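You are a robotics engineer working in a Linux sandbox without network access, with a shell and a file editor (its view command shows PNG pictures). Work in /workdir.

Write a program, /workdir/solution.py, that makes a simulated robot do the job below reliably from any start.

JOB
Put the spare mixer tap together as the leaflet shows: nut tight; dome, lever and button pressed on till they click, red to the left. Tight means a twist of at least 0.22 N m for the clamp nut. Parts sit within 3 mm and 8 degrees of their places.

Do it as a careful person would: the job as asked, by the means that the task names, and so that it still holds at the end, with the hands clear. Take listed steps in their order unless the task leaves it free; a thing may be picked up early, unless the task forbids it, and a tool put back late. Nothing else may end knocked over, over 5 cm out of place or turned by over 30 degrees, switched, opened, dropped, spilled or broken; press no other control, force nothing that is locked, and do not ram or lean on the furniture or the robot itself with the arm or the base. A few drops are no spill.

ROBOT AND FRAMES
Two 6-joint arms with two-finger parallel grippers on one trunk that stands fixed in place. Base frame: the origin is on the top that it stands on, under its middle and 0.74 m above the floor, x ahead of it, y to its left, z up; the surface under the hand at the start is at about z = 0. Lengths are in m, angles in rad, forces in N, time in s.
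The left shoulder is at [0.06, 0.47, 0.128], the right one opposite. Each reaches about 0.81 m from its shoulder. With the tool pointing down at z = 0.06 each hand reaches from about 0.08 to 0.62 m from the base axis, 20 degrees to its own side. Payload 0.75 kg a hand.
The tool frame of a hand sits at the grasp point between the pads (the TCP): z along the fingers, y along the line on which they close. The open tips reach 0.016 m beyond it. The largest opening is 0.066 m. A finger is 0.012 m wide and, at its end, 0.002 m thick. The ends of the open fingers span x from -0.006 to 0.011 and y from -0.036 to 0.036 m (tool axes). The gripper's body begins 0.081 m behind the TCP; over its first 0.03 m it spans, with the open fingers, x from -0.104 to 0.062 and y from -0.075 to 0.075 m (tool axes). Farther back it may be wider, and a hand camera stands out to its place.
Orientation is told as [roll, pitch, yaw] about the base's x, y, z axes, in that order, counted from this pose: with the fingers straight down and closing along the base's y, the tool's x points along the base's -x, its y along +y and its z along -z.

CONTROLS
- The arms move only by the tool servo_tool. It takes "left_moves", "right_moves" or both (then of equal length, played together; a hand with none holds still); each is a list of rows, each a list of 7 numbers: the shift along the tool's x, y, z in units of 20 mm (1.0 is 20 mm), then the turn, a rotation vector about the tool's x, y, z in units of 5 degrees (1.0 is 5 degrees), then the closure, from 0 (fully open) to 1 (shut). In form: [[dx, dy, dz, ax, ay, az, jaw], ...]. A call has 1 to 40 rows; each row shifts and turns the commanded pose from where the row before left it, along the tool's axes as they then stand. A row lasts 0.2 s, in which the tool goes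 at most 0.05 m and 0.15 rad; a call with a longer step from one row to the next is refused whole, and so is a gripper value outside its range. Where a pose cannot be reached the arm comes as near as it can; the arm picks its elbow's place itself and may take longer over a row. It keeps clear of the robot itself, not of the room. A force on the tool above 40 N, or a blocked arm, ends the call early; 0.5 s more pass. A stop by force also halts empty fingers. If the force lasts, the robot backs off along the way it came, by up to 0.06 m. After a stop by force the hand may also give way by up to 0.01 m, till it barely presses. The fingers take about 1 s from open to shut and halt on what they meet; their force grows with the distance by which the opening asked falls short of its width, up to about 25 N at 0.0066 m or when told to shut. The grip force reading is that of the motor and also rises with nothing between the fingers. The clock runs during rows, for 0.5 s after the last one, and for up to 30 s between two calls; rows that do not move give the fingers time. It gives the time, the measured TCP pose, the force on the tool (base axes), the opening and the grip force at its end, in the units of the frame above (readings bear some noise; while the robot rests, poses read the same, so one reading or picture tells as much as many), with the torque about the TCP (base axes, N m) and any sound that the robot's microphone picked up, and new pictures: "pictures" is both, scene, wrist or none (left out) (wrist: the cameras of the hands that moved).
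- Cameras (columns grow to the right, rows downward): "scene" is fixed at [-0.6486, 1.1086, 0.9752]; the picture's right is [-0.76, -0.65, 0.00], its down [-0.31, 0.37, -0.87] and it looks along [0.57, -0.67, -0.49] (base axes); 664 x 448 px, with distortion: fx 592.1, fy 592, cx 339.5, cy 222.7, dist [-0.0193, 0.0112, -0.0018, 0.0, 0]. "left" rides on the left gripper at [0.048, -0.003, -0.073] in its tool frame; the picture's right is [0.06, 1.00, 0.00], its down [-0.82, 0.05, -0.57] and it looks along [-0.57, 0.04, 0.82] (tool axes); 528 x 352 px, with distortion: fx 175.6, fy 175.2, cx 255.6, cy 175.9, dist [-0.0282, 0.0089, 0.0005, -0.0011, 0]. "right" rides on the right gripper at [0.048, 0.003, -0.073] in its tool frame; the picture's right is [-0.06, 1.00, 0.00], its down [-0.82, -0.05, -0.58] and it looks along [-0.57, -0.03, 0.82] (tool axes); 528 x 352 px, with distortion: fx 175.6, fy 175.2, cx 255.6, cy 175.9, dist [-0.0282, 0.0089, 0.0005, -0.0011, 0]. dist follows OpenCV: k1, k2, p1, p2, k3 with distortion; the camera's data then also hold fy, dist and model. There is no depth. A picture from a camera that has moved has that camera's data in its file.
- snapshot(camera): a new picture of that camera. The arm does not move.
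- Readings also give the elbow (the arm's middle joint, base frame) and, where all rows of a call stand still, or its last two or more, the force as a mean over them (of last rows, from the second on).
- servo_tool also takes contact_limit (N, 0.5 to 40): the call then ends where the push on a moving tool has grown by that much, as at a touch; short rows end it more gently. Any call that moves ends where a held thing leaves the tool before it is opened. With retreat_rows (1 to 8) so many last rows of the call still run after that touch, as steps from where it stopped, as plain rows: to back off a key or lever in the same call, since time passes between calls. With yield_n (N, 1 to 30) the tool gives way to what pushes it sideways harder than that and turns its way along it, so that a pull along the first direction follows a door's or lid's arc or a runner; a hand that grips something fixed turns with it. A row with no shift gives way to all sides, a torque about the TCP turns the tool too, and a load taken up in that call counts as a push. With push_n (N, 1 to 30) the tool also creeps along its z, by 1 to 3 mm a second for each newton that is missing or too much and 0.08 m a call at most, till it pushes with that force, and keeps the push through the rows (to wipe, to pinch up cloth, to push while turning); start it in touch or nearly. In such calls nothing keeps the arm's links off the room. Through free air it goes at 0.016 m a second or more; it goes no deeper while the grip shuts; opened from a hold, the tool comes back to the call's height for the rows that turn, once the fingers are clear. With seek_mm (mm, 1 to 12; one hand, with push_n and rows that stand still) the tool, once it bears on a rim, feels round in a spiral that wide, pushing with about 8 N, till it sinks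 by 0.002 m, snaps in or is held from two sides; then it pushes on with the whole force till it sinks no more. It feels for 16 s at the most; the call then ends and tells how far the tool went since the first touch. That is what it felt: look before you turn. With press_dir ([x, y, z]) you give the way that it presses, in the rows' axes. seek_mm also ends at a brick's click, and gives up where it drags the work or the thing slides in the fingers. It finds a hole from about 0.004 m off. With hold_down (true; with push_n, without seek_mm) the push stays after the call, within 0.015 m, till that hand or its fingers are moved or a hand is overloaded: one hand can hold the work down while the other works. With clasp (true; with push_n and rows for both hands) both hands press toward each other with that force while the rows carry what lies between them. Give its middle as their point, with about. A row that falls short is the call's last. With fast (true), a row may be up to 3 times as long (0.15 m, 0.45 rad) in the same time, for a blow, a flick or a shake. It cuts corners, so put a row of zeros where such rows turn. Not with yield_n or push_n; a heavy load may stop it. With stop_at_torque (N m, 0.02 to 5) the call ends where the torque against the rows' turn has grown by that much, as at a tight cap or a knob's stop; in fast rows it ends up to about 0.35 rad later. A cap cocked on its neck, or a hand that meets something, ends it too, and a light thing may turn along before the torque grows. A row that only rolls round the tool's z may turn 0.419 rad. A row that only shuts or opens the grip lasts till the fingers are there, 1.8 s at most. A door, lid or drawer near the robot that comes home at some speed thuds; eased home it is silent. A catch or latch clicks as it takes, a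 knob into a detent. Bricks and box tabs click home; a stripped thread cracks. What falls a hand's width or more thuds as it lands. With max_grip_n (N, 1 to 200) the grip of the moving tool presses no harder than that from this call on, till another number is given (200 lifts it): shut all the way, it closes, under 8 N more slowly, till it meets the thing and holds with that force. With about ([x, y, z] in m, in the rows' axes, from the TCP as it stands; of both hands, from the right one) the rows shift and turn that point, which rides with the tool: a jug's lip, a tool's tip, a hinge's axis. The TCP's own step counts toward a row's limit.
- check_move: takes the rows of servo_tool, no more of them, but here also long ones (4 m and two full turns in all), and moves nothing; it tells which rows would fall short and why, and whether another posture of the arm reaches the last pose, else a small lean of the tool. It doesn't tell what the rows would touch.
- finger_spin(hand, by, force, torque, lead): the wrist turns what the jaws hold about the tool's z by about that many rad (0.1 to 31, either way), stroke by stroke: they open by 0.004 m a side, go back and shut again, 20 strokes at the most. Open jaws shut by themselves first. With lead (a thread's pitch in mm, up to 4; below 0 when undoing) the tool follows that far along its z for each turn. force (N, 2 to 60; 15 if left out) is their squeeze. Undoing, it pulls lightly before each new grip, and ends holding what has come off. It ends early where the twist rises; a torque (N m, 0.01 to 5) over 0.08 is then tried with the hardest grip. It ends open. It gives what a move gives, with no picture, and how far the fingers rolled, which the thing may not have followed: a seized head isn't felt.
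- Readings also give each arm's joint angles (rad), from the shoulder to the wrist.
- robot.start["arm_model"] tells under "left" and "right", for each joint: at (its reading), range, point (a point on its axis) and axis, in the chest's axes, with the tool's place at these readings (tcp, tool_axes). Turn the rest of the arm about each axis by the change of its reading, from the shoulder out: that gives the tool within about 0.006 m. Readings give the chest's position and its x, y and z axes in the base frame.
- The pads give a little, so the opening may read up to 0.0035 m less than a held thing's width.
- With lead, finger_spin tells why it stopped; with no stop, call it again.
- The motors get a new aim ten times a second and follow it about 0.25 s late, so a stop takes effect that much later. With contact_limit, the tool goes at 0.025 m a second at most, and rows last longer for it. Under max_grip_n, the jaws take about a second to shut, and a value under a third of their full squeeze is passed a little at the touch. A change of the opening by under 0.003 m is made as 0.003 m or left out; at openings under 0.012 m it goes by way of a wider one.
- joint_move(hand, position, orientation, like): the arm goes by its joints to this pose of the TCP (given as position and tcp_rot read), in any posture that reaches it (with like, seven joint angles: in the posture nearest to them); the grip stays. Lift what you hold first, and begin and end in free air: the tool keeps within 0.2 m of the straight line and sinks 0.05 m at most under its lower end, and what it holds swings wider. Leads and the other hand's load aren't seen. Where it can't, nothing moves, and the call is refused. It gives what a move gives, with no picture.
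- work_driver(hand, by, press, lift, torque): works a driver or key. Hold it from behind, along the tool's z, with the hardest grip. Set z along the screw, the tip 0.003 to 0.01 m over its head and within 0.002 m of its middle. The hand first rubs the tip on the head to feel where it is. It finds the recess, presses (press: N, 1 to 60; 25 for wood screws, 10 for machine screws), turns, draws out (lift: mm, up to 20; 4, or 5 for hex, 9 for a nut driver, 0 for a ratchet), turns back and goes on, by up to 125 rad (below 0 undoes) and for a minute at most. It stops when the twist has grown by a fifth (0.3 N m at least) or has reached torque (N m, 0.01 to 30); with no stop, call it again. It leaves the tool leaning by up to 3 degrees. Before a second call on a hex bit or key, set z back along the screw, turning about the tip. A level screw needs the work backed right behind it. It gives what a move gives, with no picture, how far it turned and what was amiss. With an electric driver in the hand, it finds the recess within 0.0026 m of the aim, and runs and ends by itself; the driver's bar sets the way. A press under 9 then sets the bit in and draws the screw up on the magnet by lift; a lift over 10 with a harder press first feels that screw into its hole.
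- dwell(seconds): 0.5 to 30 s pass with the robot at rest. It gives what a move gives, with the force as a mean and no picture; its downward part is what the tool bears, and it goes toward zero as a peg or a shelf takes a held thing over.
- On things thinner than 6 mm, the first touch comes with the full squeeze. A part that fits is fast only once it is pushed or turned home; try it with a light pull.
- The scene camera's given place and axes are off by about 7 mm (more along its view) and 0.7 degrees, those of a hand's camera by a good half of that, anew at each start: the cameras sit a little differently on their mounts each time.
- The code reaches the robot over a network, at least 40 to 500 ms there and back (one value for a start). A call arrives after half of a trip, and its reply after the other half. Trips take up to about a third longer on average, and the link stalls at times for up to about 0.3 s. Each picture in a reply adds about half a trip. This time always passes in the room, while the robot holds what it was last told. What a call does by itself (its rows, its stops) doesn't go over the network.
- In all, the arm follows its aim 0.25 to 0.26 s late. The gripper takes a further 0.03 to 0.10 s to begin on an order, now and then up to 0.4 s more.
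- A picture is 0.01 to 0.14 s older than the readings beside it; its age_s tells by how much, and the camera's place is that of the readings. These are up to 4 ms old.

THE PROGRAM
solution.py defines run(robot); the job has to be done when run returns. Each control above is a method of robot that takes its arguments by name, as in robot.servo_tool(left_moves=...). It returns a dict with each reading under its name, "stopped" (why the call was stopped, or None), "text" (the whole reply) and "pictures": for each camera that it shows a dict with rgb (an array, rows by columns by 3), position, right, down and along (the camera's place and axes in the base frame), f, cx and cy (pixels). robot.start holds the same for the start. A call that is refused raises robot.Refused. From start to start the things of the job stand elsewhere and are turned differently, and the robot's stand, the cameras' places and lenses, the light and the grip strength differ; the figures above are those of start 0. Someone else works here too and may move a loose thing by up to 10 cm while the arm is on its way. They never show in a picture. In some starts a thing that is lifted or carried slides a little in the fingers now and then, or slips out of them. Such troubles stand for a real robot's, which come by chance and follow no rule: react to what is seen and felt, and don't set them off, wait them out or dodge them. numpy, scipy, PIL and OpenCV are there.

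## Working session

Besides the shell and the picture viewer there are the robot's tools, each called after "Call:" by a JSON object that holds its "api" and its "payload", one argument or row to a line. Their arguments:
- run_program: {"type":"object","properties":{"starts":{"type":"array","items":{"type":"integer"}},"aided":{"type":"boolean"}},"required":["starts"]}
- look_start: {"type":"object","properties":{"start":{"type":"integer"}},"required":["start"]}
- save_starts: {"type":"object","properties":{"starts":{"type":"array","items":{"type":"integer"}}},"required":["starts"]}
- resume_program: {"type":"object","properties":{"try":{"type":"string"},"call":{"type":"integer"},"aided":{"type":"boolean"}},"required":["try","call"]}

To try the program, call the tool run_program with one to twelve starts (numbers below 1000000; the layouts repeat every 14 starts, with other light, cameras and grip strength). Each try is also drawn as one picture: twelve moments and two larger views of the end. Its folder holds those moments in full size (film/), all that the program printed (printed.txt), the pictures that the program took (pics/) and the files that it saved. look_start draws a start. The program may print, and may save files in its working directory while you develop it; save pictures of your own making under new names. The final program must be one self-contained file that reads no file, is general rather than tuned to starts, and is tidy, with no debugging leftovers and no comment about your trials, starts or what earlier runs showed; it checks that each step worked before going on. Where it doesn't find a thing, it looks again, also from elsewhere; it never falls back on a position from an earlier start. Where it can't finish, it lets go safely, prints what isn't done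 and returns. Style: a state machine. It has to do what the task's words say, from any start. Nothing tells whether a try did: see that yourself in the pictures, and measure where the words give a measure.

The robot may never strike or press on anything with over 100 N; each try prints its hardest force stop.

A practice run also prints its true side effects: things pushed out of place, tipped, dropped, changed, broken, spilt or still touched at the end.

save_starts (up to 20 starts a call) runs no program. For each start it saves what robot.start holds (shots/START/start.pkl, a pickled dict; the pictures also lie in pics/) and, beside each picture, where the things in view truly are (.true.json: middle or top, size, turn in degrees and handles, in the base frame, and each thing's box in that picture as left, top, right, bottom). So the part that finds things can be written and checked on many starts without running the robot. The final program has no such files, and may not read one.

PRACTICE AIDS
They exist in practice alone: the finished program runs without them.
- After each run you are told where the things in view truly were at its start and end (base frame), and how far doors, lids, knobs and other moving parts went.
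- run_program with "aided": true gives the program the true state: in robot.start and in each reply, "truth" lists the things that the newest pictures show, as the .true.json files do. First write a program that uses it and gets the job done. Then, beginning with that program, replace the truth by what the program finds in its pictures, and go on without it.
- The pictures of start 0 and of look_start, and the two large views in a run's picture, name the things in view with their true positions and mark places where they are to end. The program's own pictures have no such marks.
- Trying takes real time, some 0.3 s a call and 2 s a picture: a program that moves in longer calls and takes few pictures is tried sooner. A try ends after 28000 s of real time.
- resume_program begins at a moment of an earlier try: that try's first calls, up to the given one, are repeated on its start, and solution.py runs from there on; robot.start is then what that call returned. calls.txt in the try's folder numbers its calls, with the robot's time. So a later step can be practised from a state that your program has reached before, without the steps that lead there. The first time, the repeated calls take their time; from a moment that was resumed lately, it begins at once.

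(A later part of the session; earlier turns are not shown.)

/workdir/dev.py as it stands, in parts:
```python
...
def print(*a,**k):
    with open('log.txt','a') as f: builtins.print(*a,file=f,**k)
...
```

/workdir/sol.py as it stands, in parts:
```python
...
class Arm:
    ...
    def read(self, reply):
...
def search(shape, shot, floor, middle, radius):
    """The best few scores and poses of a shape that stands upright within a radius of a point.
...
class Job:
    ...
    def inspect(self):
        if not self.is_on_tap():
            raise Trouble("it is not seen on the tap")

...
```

```bash
cd /workdir; ls runs/088_start74 runs/088_start74/pics | head -100 | tr '\n' ' '; echo; cut -c1-110 runs/088_start74/calls.txt | sed -n 20,70p
```

```text
runs/088_start74: calls.txt film film.png pics printed.txt solution.py  runs/088_start74/pics: 000_left.json 000_left.png 000_right.json 000_right.png 000_scene.json 000_scene.png 004_left.json 004_left.png 007_left.json 007_left.png 012_left.json 012_left.png 014_left.json 014_left.png 017_left.json 017_left.png 019_left.json 019_left.png 029_left.json 029_left.png 034_left.json 034_left.png 039_left.json 039_left.png 043_left.json 043_left.png 045_left.json 045_left.png 048_left.json 048_left.png 050_left.json 050_left.png 063_left.json 063_left.png 069_left.json 069_left.png 071_left.json 071_left.png 074_left.json 074_left.png 077_left.json 077_left.png 080_left.json 080_left.png 084_right.json 084_right.png 088_left.json 088_left.png 090_left.json 090_left.png 094_right.json 094_right.png 098_left.json 098_left.png 101_left.json 101_left.png 103_left.json 103_left.png 107_right.json 107_right.png 109_right.json 109_right.png 113_left.json 113_left.png 117_right.json 117_right.png 119_right.json 119_right.png 122_right.json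 122_right.png 124_right.json 124_right.png 126_right.json 126_right.png 129_right.json 129_right.png 131_right.json 131_right.png 134_right.json 134_right.png 140_left.json 140_left.png 143_left.json 143_left.png 145_left.json 145_left.png 147_left.json 147_left.png 150_left.json 150_left.png 153_right.json 
20 47.3 s check_move
21 47.6 s check_move
22 50.0 s servo_tool
23 51.0 s servo_tool
24 52.8 s servo_tool
25 54.9 s servo_tool
26 56.3 s servo_tool
27 57.3 s servo_tool
28 59.2 s servo_tool
29 61.2 s servo_tool
30 63.6 s servo_tool
31 64.6 s servo_tool
32 70.0 s servo_tool
33 71.1 s servo_tool
34 73.6 s servo_tool
35 74.6 s servo_tool
36 76.8 s servo_tool
37 77.8 s servo_tool
38 79.4 s servo_tool
39 80.4 s servo_tool
40 82.0 s servo_tool
41 83.7 s servo_tool
42 85.1 s servo_tool
43 86.7 s servo_tool
44 88.2 s servo_tool
45 89.9 s servo_tool
46 91.2 s servo_tool
47 93.2 s servo_tool
48 96.3 s servo_tool
49 97.3 s servo_tool
50 99.1 s servo_tool
51 100.6 s servo_tool
52 104.7 s servo_tool
53 105.7 s servo_tool
54 110.0 s servo_tool
55 111.0 s servo_tool
56 115.8 s servo_tool
57 116.8 s servo_tool
58 120.7 s servo_tool
59 121.8 s servo_tool
60 127.3 s servo_tool
61 128.3 s servo_tool
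62 133.3 s servo_tool
63 137.1 s servo_tool
64 138.1 s servo_tool
65 143.1 s servo_tool
66 146.1 s servo_tool
67 147.1 s servo_tool
68 150.9 s servo_tool
69 152.0 s servo_tool
70 155.5 s servo_tool
```

View /workdir/runs/088_start74/film.png

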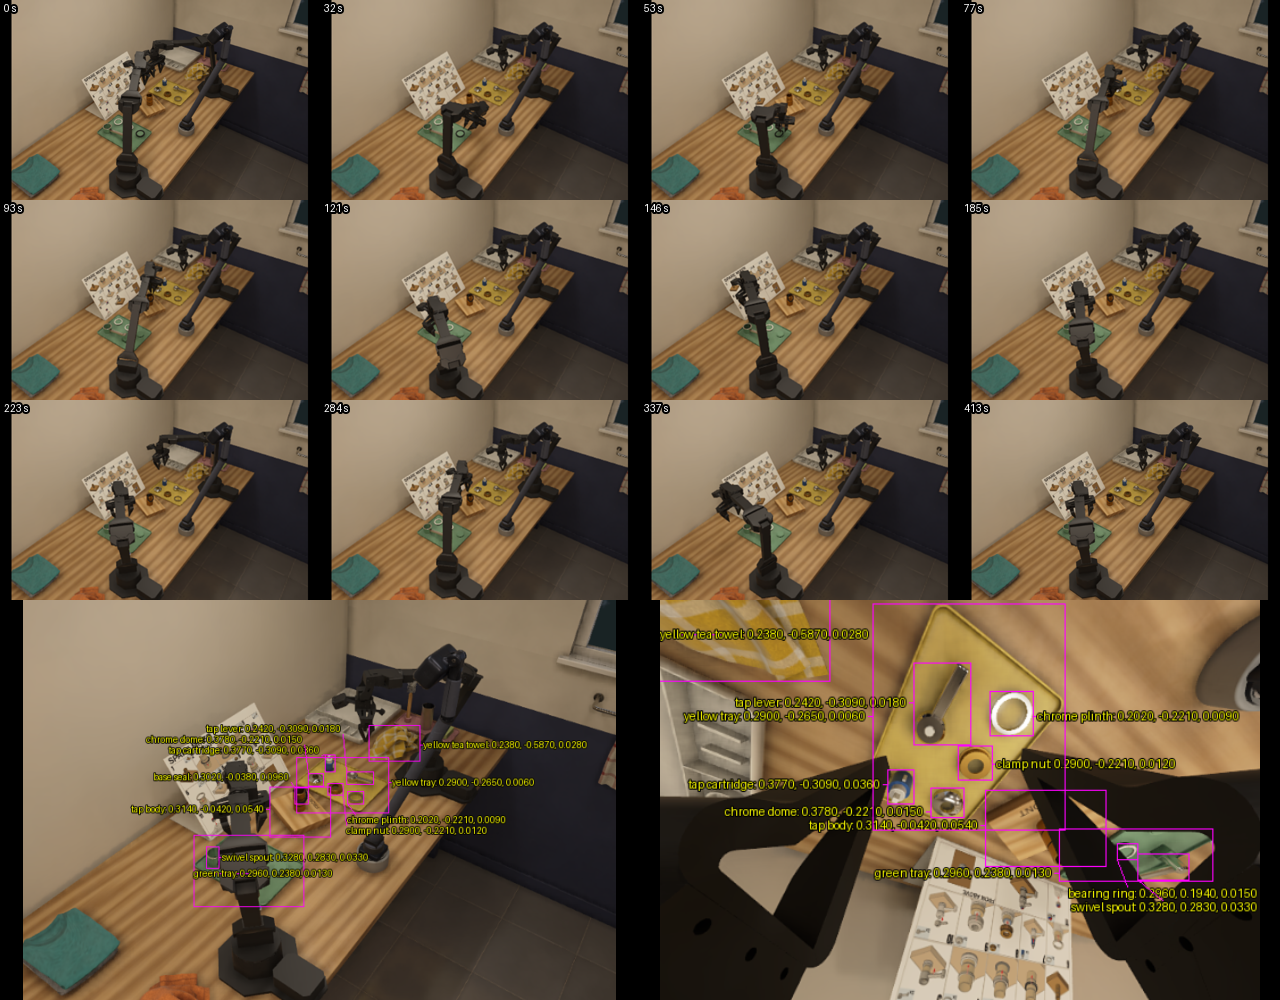

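```bash
cd /workdir && cat v1.py | head -20; P=runs/088_start74/pics; python3 - <<'E'
import cv2,numpy as np
P='/workdir/runs/088_start74/pics/'
ims=[cv2.imread(P+f'{n:03d}_left.png') for n in (34,39,43,45,48,50)]
ims=[cv2.resize(i[40:300,130:400],None,fx=1.7,fy=1.7,interpolation=cv2.INTER_CUBIC) for i in ims]
cv2.imwrite('v/a.png',np.vstack([np.hstack(ims[:3]),np.hstack(ims[3:])]))
E
```

```text
import cv2,sys,numpy as np
out=sys.argv[1]; ims=[cv2.imread(p) for p in sys.argv[2:]]
h=min(i.shape[0] for i in ims); ims=[cv2.resize(i,None,fx=h/i.shape[0],fy=h/i.shape[0]) for i in ims]
w=max(i.shape[1] for i in ims); ims=[np.pad(i,((0,0),(0,w-i.shape[1]),(0,0))) for i in ims]
if len(ims)%2: ims.append(ims[0]*0)
im=np.vstack([np.hstack(ims[k:k+2]) for k in range(0,len(ims),2)])
s=min(1,1500/im.shape[1]); cv2.imwrite(out,cv2.resize(im,None,fx=s,fy=s,interpolation=cv2.INTER_AREA))
```

View /workdir/v/a.png

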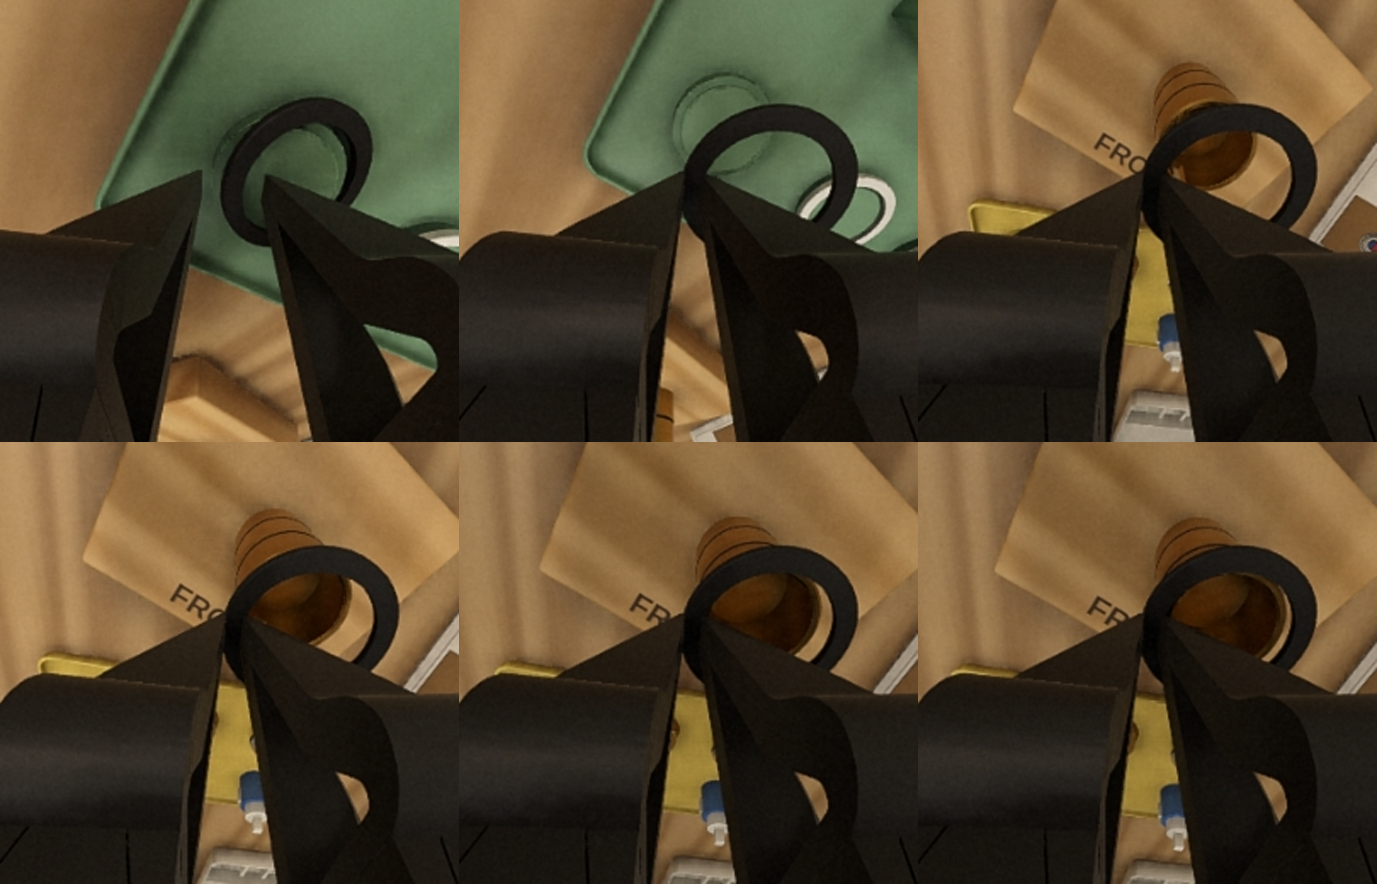

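```bash
cd /workdir && python3 - <<'E'
import cv2,numpy as np
P='/workdir/runs/088_start74/pics/'
ims=[cv2.imread(P+f'{n:03d}_left.png') for n in (63,69,71)]
ims=[cv2.resize(i[40:300,130:400],None,fx=1.7,fy=1.7,interpolation=cv2.INTER_CUBIC) for i in ims]
cv2.imwrite('v/a.png',np.hstack(ims))
E
ls runs/088_start74/film; cat runs/088_start74/pics/063_left.json; sed -n 1,19p runs/088_start74/calls.txt | tr '\n' ';'; cat src/f_track.py
```

```text
00_0s.png
01_32s.png
02_53s.png
03_77s.png
04_93s.png
05_121s.png
06_146s.png
07_185s.png
08_223s.png
09_284s.png
10_337s.png
11_413s.png
{"position": [0.2593, 0.0588, 0.231], "right": [0.8742, 0.4844, -0.0347], "down": [0.4109, -0.6998, 0.5844], "along": [0.2587, -0.5251, -0.8107], "f": 175.6, "cx": 255.6, "cy": 175.9, "fy": 175.2, "dist": [-0.0282, 0.0089, 0.0005, -0.0011, 0], "model": "radial", "age_s": 0.126}1 9.1 s servo_tool;2 12.5 s servo_tool;3 13.5 s servo_tool;4 16.9 s servo_tool;5 17.9 s servo_tool;6 19.3 s check_move;7 21.4 s check_move;8 25.4 s servo_tool;9 26.4 s servo_tool;10 28.4 s servo_tool;11 29.4 s servo_tool;12 32.0 s servo_tool;13 33.0 s servo_tool;14 35.4 s servo_tool;15 36.4 s servo_tool;16 39.3 s servo_tool;17 41.1 s servo_tool;18 44.1 s servo_tool;19 47.0 s servo_tool;# ---------------------------------------------------------------- following outlines

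class Outline:
    """A thing's edges as a picture should show them, and how they move when the thing does."""

    def __init__(self, thing, shot, others):
        camera, frame = shot.hand.camera(), thing.pose()
        to_camera = inverse(camera) @ frame
        points, tangents, looks, number = thing.shape.outline(inverse(to_camera)[:3, 3])
        near = placed(to_camera, points)
        spots = shot.pixels(near)
        seen = shot.shows(spots) & (near[:, 2] > 25)
        for other in others:
            if other is not thing and other.known and other.shape.tubes and seen.any():
                to_other = inverse(other.pose())
                inside, eye = placed(to_other @ frame, points), placed(to_other, camera[:3, 3])
                for tube in other.shape.tubes:
                    seen &= ~tube.hides(inside, eye, 0.5 if other.parent is not thing.parent else -0.2)
        self.points, self.spots, self.looks, self.number = points[seen], spots[seen], looks[seen], number[seen]
        self.tangents = tangents[seen]
        slopes = np.stack([shot.pixels(near[seen] + 0.01 * axis) - self.spots
                           for axis in to_camera[:3, :3].T], 1) / 0.01
        self.inward = unit(np.einsum("nk,nki->ni", self.tangents, slopes))[:, ::-1] * [1, -1]
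        pull = np.einsum("nki,ni->nk", slopes, self.inward)
        self.motion = np.c_[pull, np.cross(self.points, pull)]
        self.jacobian = thing.seen_from(shot)


def normal_equations(motion, offsets, weights, number):
    """Least squares in which each edge may lie a little to one side as a whole."""
    information, pull = motion.T @ (motion * weights[:, None]), motion.T @ (weights * offsets)
    for edge in np.unique(number):
        w = weights * (number == edge)
        common, total = motion.T @ w, w.sum() + 1 / 0.25 ** 2
        information -= np.outer(common, common) / total
        pull -= common * (w @ offsets) / total
    return information, pull


def track(thing, shot, others, least):
    """Fits a thing's outline to a picture.  Returns the share of it that was found, or None if it is out of view.

    The belief takes the fit over only if that share is at least the given one."""
    belief = thing.belief
    prior = belief.mean.copy()
    for turn, width in enumerate((1.8, 1.3, 1.0)):
        outline = Outline(thing, shot, others)
        if len(outline.spots) < 14:
            belief.mean = prior
            return None
        motion, jacobian = outline.motion, outline.jacobian
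        covariance = jacobian @ belief.cov @ jacobian.T
        spread = np.sqrt(np.maximum(((motion @ covariance) * motion).sum(1), 0)).max() if turn == 0 else 0
        profiles = shot.profiles(outline.spots, outline.inward, outline.looks, int(min(3 * spread + 4, 45)))
        step = best_guess(profiles, motion, covariance) if spread > 0.7 else np.zeros(6)
        offsets, strength = nearest_peaks(profiles, motion @ step, width)
        drift = jacobian @ (prior - belief.mean)
        for _ in range(3):
            misfit = (offsets - motion @ step) / (0.55 * width)
            found = strength ** 2 / (strength ** 2 + 5.0 ** 2) / (1 + misfit ** 2) ** 2
            information, pull = normal_equations(motion, offsets, found / 0.45 ** 2, outline.number)
            change = belief.gain(jacobian, information) @ (pull - information @ drift)
            step = drift + jacobian @ change
        belief.mean = prior + change
    share = float(np.mean((strength > 3) & (np.abs(offsets - motion @ step) < 0.8)))
    if share >= least:
        belief.narrow(jacobian, information)
    else:
        belief.mean = prior
    return share


def follow(thing, shot, others, least, slips):
    """Tracks a thing where it should be and, if it fits badly, as if it had slipped a little or a lot."""
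    belief = thing.belief
    before = belief.save()
    share = track(thing, shot, others, least)
    best = belief.save()
    for slip, enough in zip(slips, (0.8, least + 0.05)):
        if share is None or share >= enough:
            break
        belief.restore(before)
        thing.loosen(slip)
        needed = max(share, least) + 0.1
        loose = track(thing, shot, others, needed) or 0
        if loose >= needed:
            share, best = loose, belief.save()
    belief.restore(best)
    return share


def calibrate(shot):
    """Finds how the camera sits on its hand from the outline of the open fingers."""
    hand, belief = shot.hand, shot.hand.belief
    edges = [line(a, b, "dark") for corners in finger_corners(hand.opening) for a, b in zip(corners, corners[1:])]
    points, tangents = np.vstack([e.points for e in edges]), np.vstack([e.tangents for e in edges])
    shade = np.log(np.minimum(shot.image.max(2), 110) + 10)

    def project():
        to_camera = inverse(hand.mount())
        spots = shot.pixels(placed(to_camera, points))
        slopes = np.stack([shot.pixels(placed(to_camera, points + 0.01 * axis)) - spots
                           for axis in np.eye(3)], 1) / 0.01
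        return spots, slopes, unit(np.einsum("nk,nki->ni", tangents, slopes))[:, ::-1] * [1, -1]

    prior = belief.mean.copy()
    for span, count, width in ((18, 29, 3), (2.5, 11, 2)):
        grid = np.stack(np.meshgrid(*[np.linspace(-span, span, count)] * 3), -1).reshape(-1, 1, 3)
        spots, across = shot.pixels(placed(inverse(hand.mount()), points - grid)), width * project()[2]
        contrast = np.clip(sample(shade, spots - across) - sample(shade, spots + across), 0, 0.7)
        belief.mean[hand.mounting][:3] += grid[contrast.mean(1).argmax(), 0]
    jacobian = np.eye(Belief.SIZE)[hand.mounting]
    for width in (2.0, 1.2, 1.0):
        spots, slopes, inward = project()
        pull = -np.einsum("nki,ni->nk", slopes, inward)
        motion = np.c_[pull, np.cross(points - hand.mount()[:3, 3], pull)]
        profiles = shot.profiles(spots, inward, ["dark"] * len(spots), 4)
        offsets, strength = nearest_peaks(profiles, np.zeros(len(spots)), width)
        weights = (strength > 5) / (1 + (offsets / (0.55 * width)) ** 2) ** 2 / 0.6 ** 2
        information = motion.T @ (motion * weights[:, None])
        surprise = motion.T @ (weights * offsets) - information @ jacobian @ (prior - belief.mean)
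        belief.mean = prior + belief.gain(jacobian, information) @ surprise
    belief.narrow(jacobian, information)
```

View /workdir/v/a.png

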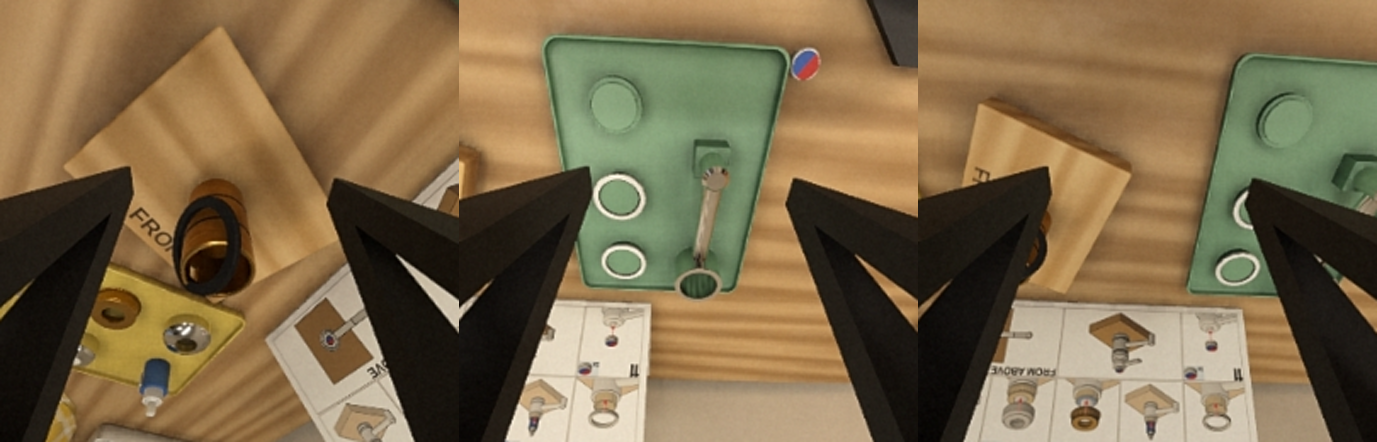

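```bash
cd /workdir && ls runs/088_start75/pics | grep png | sed 's/.png//; s/_left/l/; s/_right/r/' | tr '\n' ' '
```

```text
000l 000r 000_scene 004l 007l 013l 015l 018l 020l 030l 034l 039l 042l 044l 047l 049l 060l 063l 066l 097l 101r 103r 107r 109r 112r 115r 120r 122r 125r 127r 129r 161r 164r 168l 171l 174l 176l 180l 185l 187l 189l 191l 194l 207l 210r 213r 237r 242l 246l 248l 250l 253l 257l 260l 262l 264l 266l 281l 284l 287l 291l 293l 295l 298l 303l 305l 307l 309l 311l 330l 333l 335l 337l 347l 349l 352l 354l 356l 358l 361l 363l 365l 367l 369l 371l 374l 376l 379r 381r 384l 388r 390r 392r 394r 396r 398r 400r 403r 405r 410l 412l 414l 416l 419l 421l 423l 425l 427l 429l 432r 435r 438l 441r 443r 445r 447r 449r 452r 454r 456r 458r 463l 465l 467l 469l 472l 474l 476l 478l 480l 482l 485r 487r 491l 494r 496r 498r 500r 502r 504r 506r 509r 511r 
```

View /workdir/runs/088_start75/film.png

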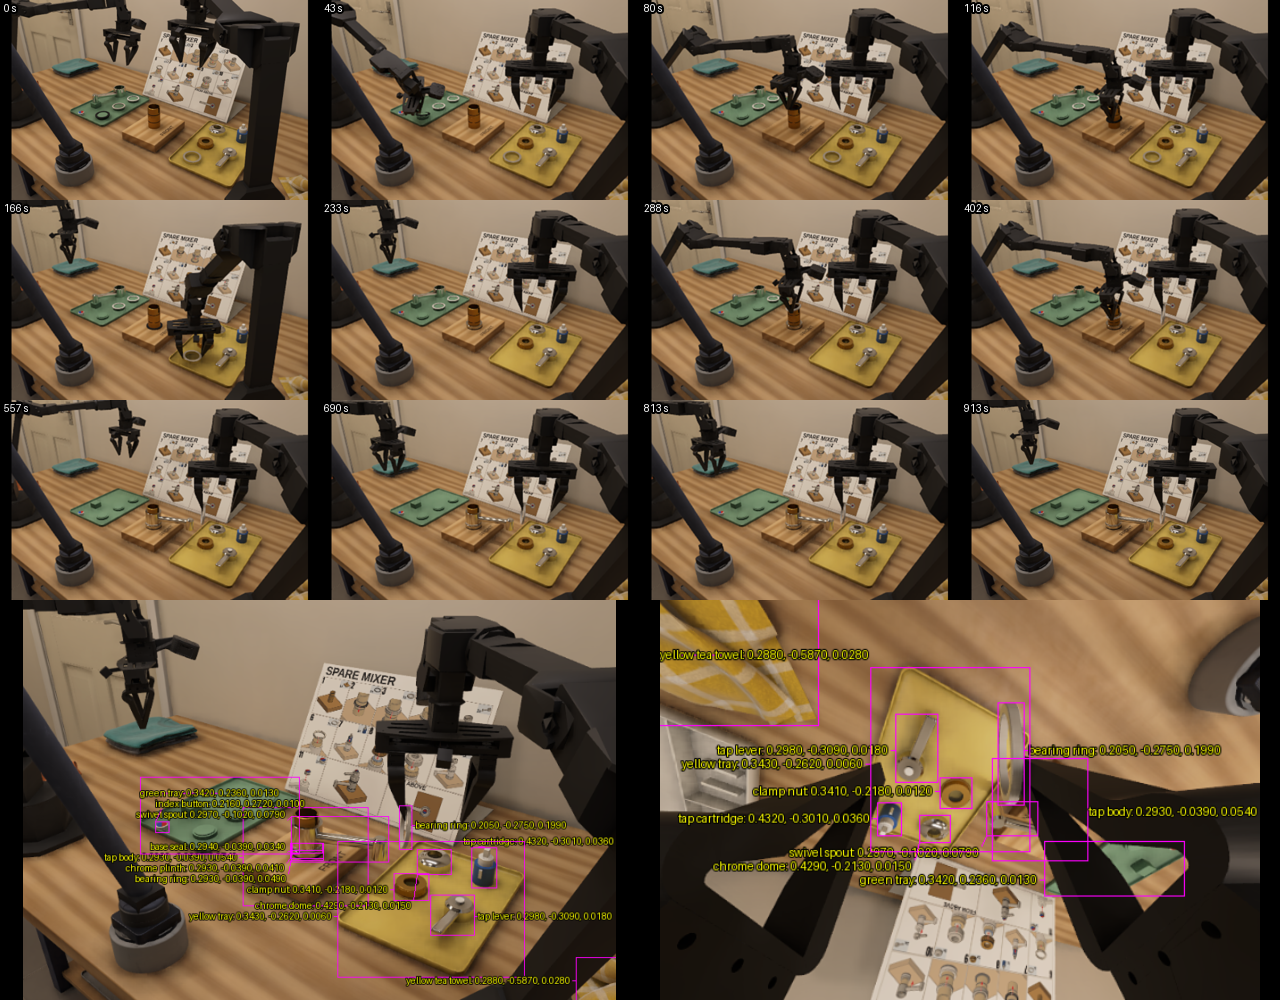

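```bash
cd /workdir && cat > crp.py <<'E'
import cv2,sys,numpy as np
# crp.py run name name ... : centre crops, three to a row
P=f'/workdir/runs/{sys.argv[1]}/pics/'
ims=[cv2.imread(P+f"{int(n[:-1]):03d}_{'left' if n[-1]=='l' else 'right'}.png") for n in sys.argv[2:]]
ims=[cv2.resize(i[50:290,130:400],None,fx=1.7,fy=1.7,interpolation=cv2.INTER_CUBIC) for i in ims]
while len(ims)%3: ims.append(ims[0]*0)
cv2.imwrite('/workdir/v/a.png',np.vstack([np.hstack(ims[k:k+3]) for k in range(0,len(ims),3)]))
E
python3 crp.py 088_start75 191l 194l 207l 210r 213r 237r
```

```text
(no output)
```

View /workdir/v/a.png

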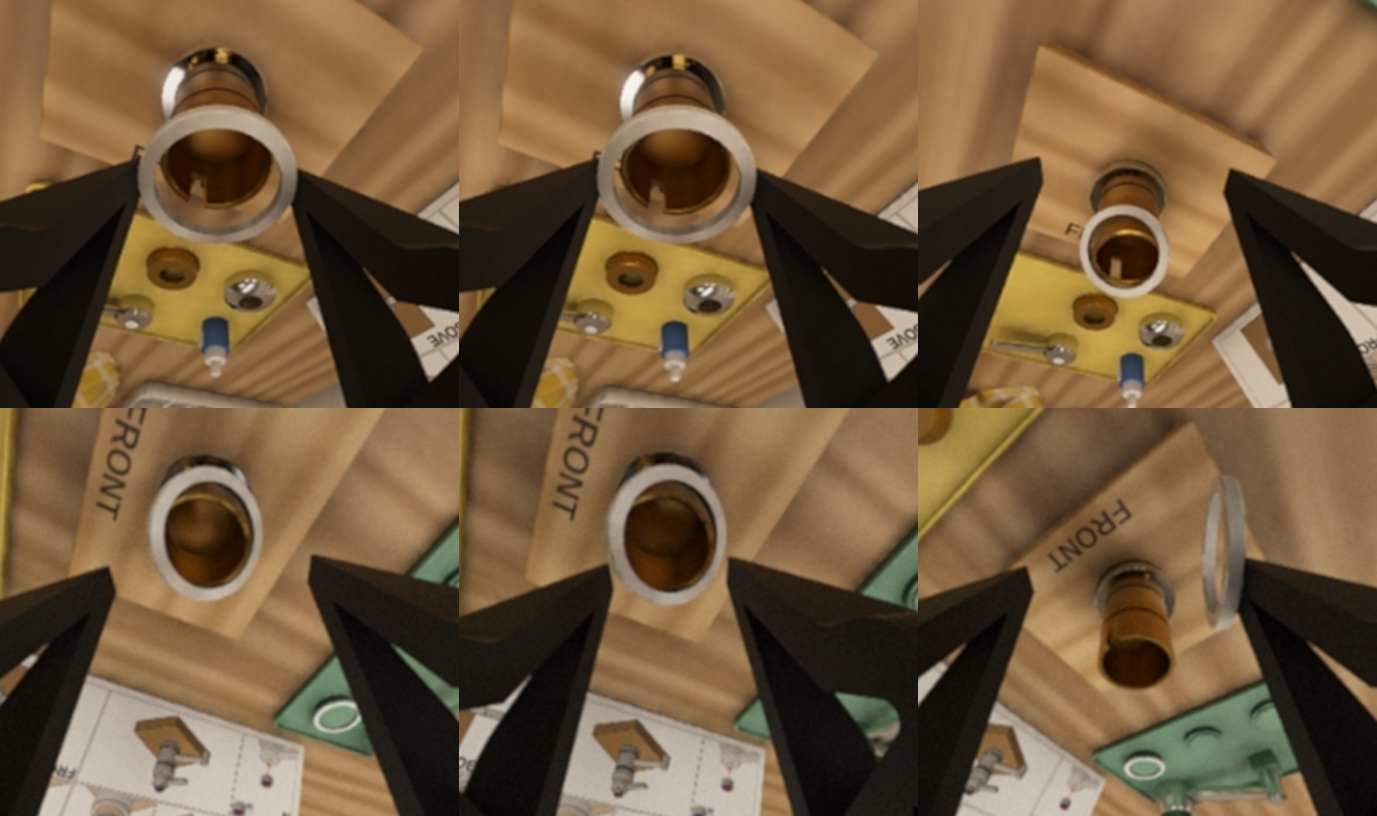

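```bash
cd /workdir && cat > t40.py <<'E'
import re,glob,sys
for d in sorted(glob.glob('runs/0[5-8]*_start*')):
    try: L=open(d+'/log.txt').read().split('\n')
    except: continue
    out=[]; part=state=None; last=None; z=None
    for l in L:
        m=re.search(r'== (.*) ([A-Z_]+)$',l)
        if m:
            if state=='SET' and part in('base seal','lower bearing ring','upper bearing ring','chrome plinth') and last:
                out.append(f"{part.split()[0][0]}:{last}")
            part,state=m.groups(); last=None
        m=re.search(r'look .* true z(\d+) tilt(\d+|None) \| body',l)
        if m: last=f"{m[1]}/{m[2]}"
    if len(out)>=2: print(d[5:],' '.join(out))
E
python3 t40.py; sed -n 1,246p src/b_shapes.py | grep -nE "^(BODY|SEAL|RING|PLINTH)" -A4 | head -50; grep -n "def finger_corners" -A14 src/*.py
```

```text
058_start11 b:107/1 c:36/1 l:46/0 u:91/2
058_start5 b:107/0 c:115/1 c:121/1 c:36/1 l:122/1 l:46/1
059_start0 b:99/7 c:36/0 l:102/20 l:46/0 u:91/2
059_start11 b:89/28 b:87/33
059_start3 b:103/4 c:36/0 l:46/0 u:108/21 u:91/2
059_start5 b:94/14 c:36/0 l:110/16
060_start14 b:103/2 c:36/0 l:46/0 u:91/2
060_start15 b:106/1 c:36/0 l:46/0
060_start16 b:88/23 c:36/0 l:46/0 u:117/0
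060_start18 b:106/0 c:36/0 l:113/0 u:91/2
060_start19 b:95/11 c:36/0 l:46/0 u:91/2
060_start20 b:104/2 c:36/0 l:46/0 u:110/1
060_start21 b:104/2 c:36/0 l:46/0 u:90/2
060_start22 b:106/1 c:36/0 l:46/0 u:91/2
060_start24 b:102/3 c:36/0 l:46/0 u:91/2
060_start25 b:88/23 c:36/2 l:46/0 u:118/1
065_start34 b:105/2 c:36/0 l:46/0 u:90/2
065_start36 b:104/4 c:36/0 l:115/1 u:115/0
065_start37 b:102/5 c:36/0 l:46/0 u:91/2
065_start38 b:105/2 c:36/0 l:46/0 u:90/2
065_start39 b:105/2 c:36/0 l:46/0 u:114/0
065_start40 b:104/3 c:36/0 l:46/0 u:91/2
065_start41 b:87/22 c:36/1 l:46/0 u:112/0
065_start42 b:105/3 c:36/0 l:46/0 u:90/2
065_start43 b:84/29 c:36/0 l:46/0 u:91/2
065_start45 b:107/1 c:36/0 l:46/0 u:91/16
065_start46 b:88/21 c:36/0 l:46/0 u:91/2
067_start47 b:92/16 c:36/0 l:46/0 u:91/2
067_start48 b:103/2 c:36/0 l:46/0 u:91/2
067_start49 b:107/0 c:36/0 l:46/0 u:90/2
067_start50 b:93/16 c:36/0 l:46/0
067_start52 b:105/3 c:36/0 l:46/0 u:91/2
067_start53 b:93/16 c:36/0 l:91/16 u:91/2
067_start54 b:105/1 c:36/0 l:46/0 u:91/2
067_start55 b:106/2 c:36/0 l:46/0 u:92/15
067_start58 b:90/21 c:36/0 l:46/0 u:91/2
067_start59 b:103/3 c:36/0 l:46/0 u:91/2
067_start60 b:81/1 c:36/0 l:46/0 u:91/2
083_start61 b:89/21 c:36/0 l:46/0 u:91/2
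083_start62 b:106/1 c:36/0 l:46/0 u:115/1 u:95/12
083_start63 b:105/2 c:36/0 l:46/0 u:90/2
083_start64 b:103/5 c:36/0 l:46/0 u:91/2
083_start65 b:88/22 c:36/0 l:46/0 u:91/2
083_start66 b:92/17 c:36/0 l:46/0 u:90/2
083_start67 b:81/6 c:36/0 l:46/0 u:91/2
083_start68 b:105/1 c:36/0 l:91/16 u:91/2
083_start69 b:106/1 c:36/0 l:46/0 u:91/2
083_start70 b:100/5 c:36/0 l:46/0 u:90/2
083_start71 b:106/1 c:36/0 l:46/0 u:91/2
083_start72 b:107/1 c:36/0 l:46/0 u:91/2
170:BODY = Shape([circle(20.8, 106.3, "any", -1, gap=0.25), circle(-18.05, BODY_TOP, "any", gap=0.25),
171-              circle(20.7, 31.2, "any"), circle(20.6, 55.5, "line"), circle(20.6, 83.6, "line"),
172-              line([3.5, -20.5, 88], [3.5, -20.5, 106], "any"), line([-3.5, -20.5, 88], [-3.5, -20.5, 106], "any"),
173-              *rectangle(89.7, 69.7, BOARD_TOP, "any")],
174-             [Tube(18.05, 20.7, BOARD_TOP, 106.5, "any")],
--
177:SEAL = Shape([circle(27.6, 4, "dark", -1), circle(27.6, 0, "dark", 1),
178-              circle(-21.2, 4, "dark", 1), circle(-21.2, 0, "dark", -1)],
179-             [Tube(21.2, 27.5, 0, 4)], [circle(24.4, 4, "black"), circle(14, 4, "green wood")])
180:PLINTH = Shape([circle(27.6, 10, "any"), circle(-21.4, 10, "any")], [Tube(21.5, 27.5, 0, 10)],
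181-               [circle(24.5, 10, "chrome"), circle(10, 0, "yellow glare brass wood")])
182:RING = Shape([circle(26.4, 5, "light", -1), circle(26.4, 0, "any", 1),
183-              circle(-21.55, 5, "light"), circle(-21.55, 0, "any", -1)],
184-             [Tube(21.65, 26.3, 0, 5)], [circle(23.8, 5, "white"), circle(14, 5, "green wood")])
185-SPOUT = Shape([circle(26.4, 40, "any"), circle(-21.1, 40, "any"), circle(26.4, 0, "any", 1),
186-               circle(11.1, 54, "any").moved(pose((0, -139.5, 0)))],
src/c_shot.py:14:def finger_corners(opening):
src/c_shot.py-15-    right = FINGER + [0, opening / 2, 0]
src/c_shot.py-16-    return right, (right * [1, -1, 1])[::-1]
src/c_shot.py-17-
src/c_shot.py-18-
src/c_shot.py-19-def sample(image, spots):
src/c_shot.py-20-    spots = spots.astype(np.float32)
src/c_shot.py-21-    return cv2.remap(image, spots[..., 0], spots[..., 1], cv2.INTER_LINEAR, borderMode=cv2.BORDER_REPLICATE)
src/c_shot.py-22-
src/c_shot.py-23-
src/c_shot.py-24-class Shot:
src/c_shot.py-25-    """One picture of a hand camera."""
src/c_shot.py-26-
src/c_shot.py-27-    def __init__(self, hand, picture):
src/c_shot.py-28-        self.hand = hand
```

```bash
cd /workdir && python3 - <<'E'
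from sub import *
import inspect,sub as S
print(inspect.getsource(S))
E
sed -n 1,14p src/c_shot.py; grep -n "def tips_at" -A6 src/*.py; grep -n "def doubt" -A5 src/*.py; grep -n "def best_guess" -A22 src/*.py
```

```text
def sub(p,*pairs):
    s=open(p).read()
    for a,b in zip(pairs[::2],pairs[1::2]):
        assert s.count(a)==1,(p,a,s.count(a)); s=s.replace(a,b)
    open(p,'w').write(s)
def between(p,a,b,new):
    s=open(p).read(); assert s.count(a)==1,(a,s.count(a)); i=s.index(a); j=s.index(b,i+1) if b else len(s); open(p,'w').write(s[:i]+new+s[j:])

# ---------------------------------------------------------------- pictures

# The edge of a finger as a hand camera sees it: tool axes, with y counted from the pad's face.
FINGER = np.array([(15.23, 17.79, -20.0), (8.03, 0.42, 17.5), (-1.67, -0.12, 16.07), (-22.8, 5.77, -41.92)])
# Colours as log(green / red), log(blue / green) and log(brightness), and how much each of the three varies.
PAINTS = {"green": ((0.16, -0.24, 4.9), (0.09, 0.12, 0.5)), "yellow": ((-0.14, -0.66, 5.2), (0.07, 0.12, 0.4)),
          "wood": ((-0.25, -0.40, 5.1), (0.07, 0.08, 0.4)), "brass": ((-0.42, -0.95, 4.9), (0.16, 0.28, 0.5)),
          "white": ((-0.02, -0.09, 5.35), (0.07, 0.08, 0.2)), "grey": ((-0.10, -0.18, 4.8), (0.08, 0.1, 0.35)),
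          "black": ((-0.06, -0.12, 3.8), (0.14, 0.14, 0.35)), "red": ((-0.90, -0.12, 5.1), (0.28, 0.15, 0.5)),
          "blue": ((0.24, 0.36, 4.9), (0.16, 0.18, 0.6)), "glare": ((-0.04, -0.33, 5.5), (0.06, 0.16, 0.07))}
STEP = 0.5      # pixels between the samples of a profile across an edge


def finger_corners(opening):
src/a_geom.py:109:def tips_at(point, axes):
src/a_geom.py-110-    return pose(point - axes @ TIPS, axes)
src/a_geom.py-111-
src/a_geom.py-112-
src/d_belief.py:50:def doubt(across, height=None, tilt=0.0, yaw=0.0):
src/d_belief.py-51-    """Standard deviations of a pose."""
src/d_belief.py-52-    return np.array([across, across, across if height is None else height, tilt, tilt, yaw])
src/d_belief.py-53-
src/d_belief.py-54-
src/d_belief.py-55-class Thing:
--
src/h_parts.py:227:        def doubtful(frame):
src/h_parts.py-228-            """The tap mirrors other things, and of a tray on the far side there is only a corner to be seen."""
src/h_parts.py-229-            if is_piece:
src/h_parts.py-230-                return self.behind_tap(frame[None, :3, 3], shot.hand.camera()[:3, 3], 3)
src/h_parts.py-231-            return thing in self.trays and shot.hand.sign * frame[1, 3] < 0
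src/h_parts.py-232-
src/c_shot.py:133:def best_guess(profiles, jacobian, covariance):
src/c_shot.py-134-    """The likely step that brings most points of an outline onto edges, by a random search that narrows."""
src/c_shot.py-135-    random = np.random.default_rng(0)
src/c_shot.py-136-    values, vectors = np.linalg.eigh(covariance)
src/c_shot.py-137-    root = vectors * np.sqrt(np.maximum(values, 0))
src/c_shot.py-138-    motion = (jacobian @ root / STEP).astype(np.float32)
src/c_shot.py-139-    crest = profiles / (profiles + 8)
src/c_shot.py-140-    crest = (crest - cv2.GaussianBlur(crest, (25, 1), 6)).astype(np.float32)
src/c_shot.py-141-    values, vectors = np.linalg.eigh(motion.T @ motion / len(motion))
src/c_shot.py-142-    guesses = 1.3 * random.normal(size=(2400, 6))
src/c_shot.py-143-    rows = np.arange(len(profiles))
src/c_shot.py-144-    for blur in (3.0, 2.0, 1.2, 0.8):
src/c_shot.py-145-        table = cv2.GaussianBlur(crest, (13, 1), blur)
src/c_shot.py-146-        columns = np.clip(guesses @ motion.T + table.shape[1] / 2, 0, table.shape[1] - 1).astype(int)
src/c_shot.py-147-        score = table[rows, columns].sum(1) - 0.12 * (guesses ** 2).sum(1)
src/c_shot.py-148-        best = guesses[np.argsort(-score)[:40]]
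src/c_shot.py-149-        spread = vectors * np.minimum(0.6 * blur / np.sqrt(np.maximum(values, 1e-9)), 0.15 * blur)
src/c_shot.py-150-        guesses = np.vstack([best, np.repeat(best, 30, 0) + random.normal(size=(1200, 6)) @ spread.T])
src/c_shot.py-151-    return root @ best[0]
src/c_shot.py-152-
src/c_shot.py-153-
```

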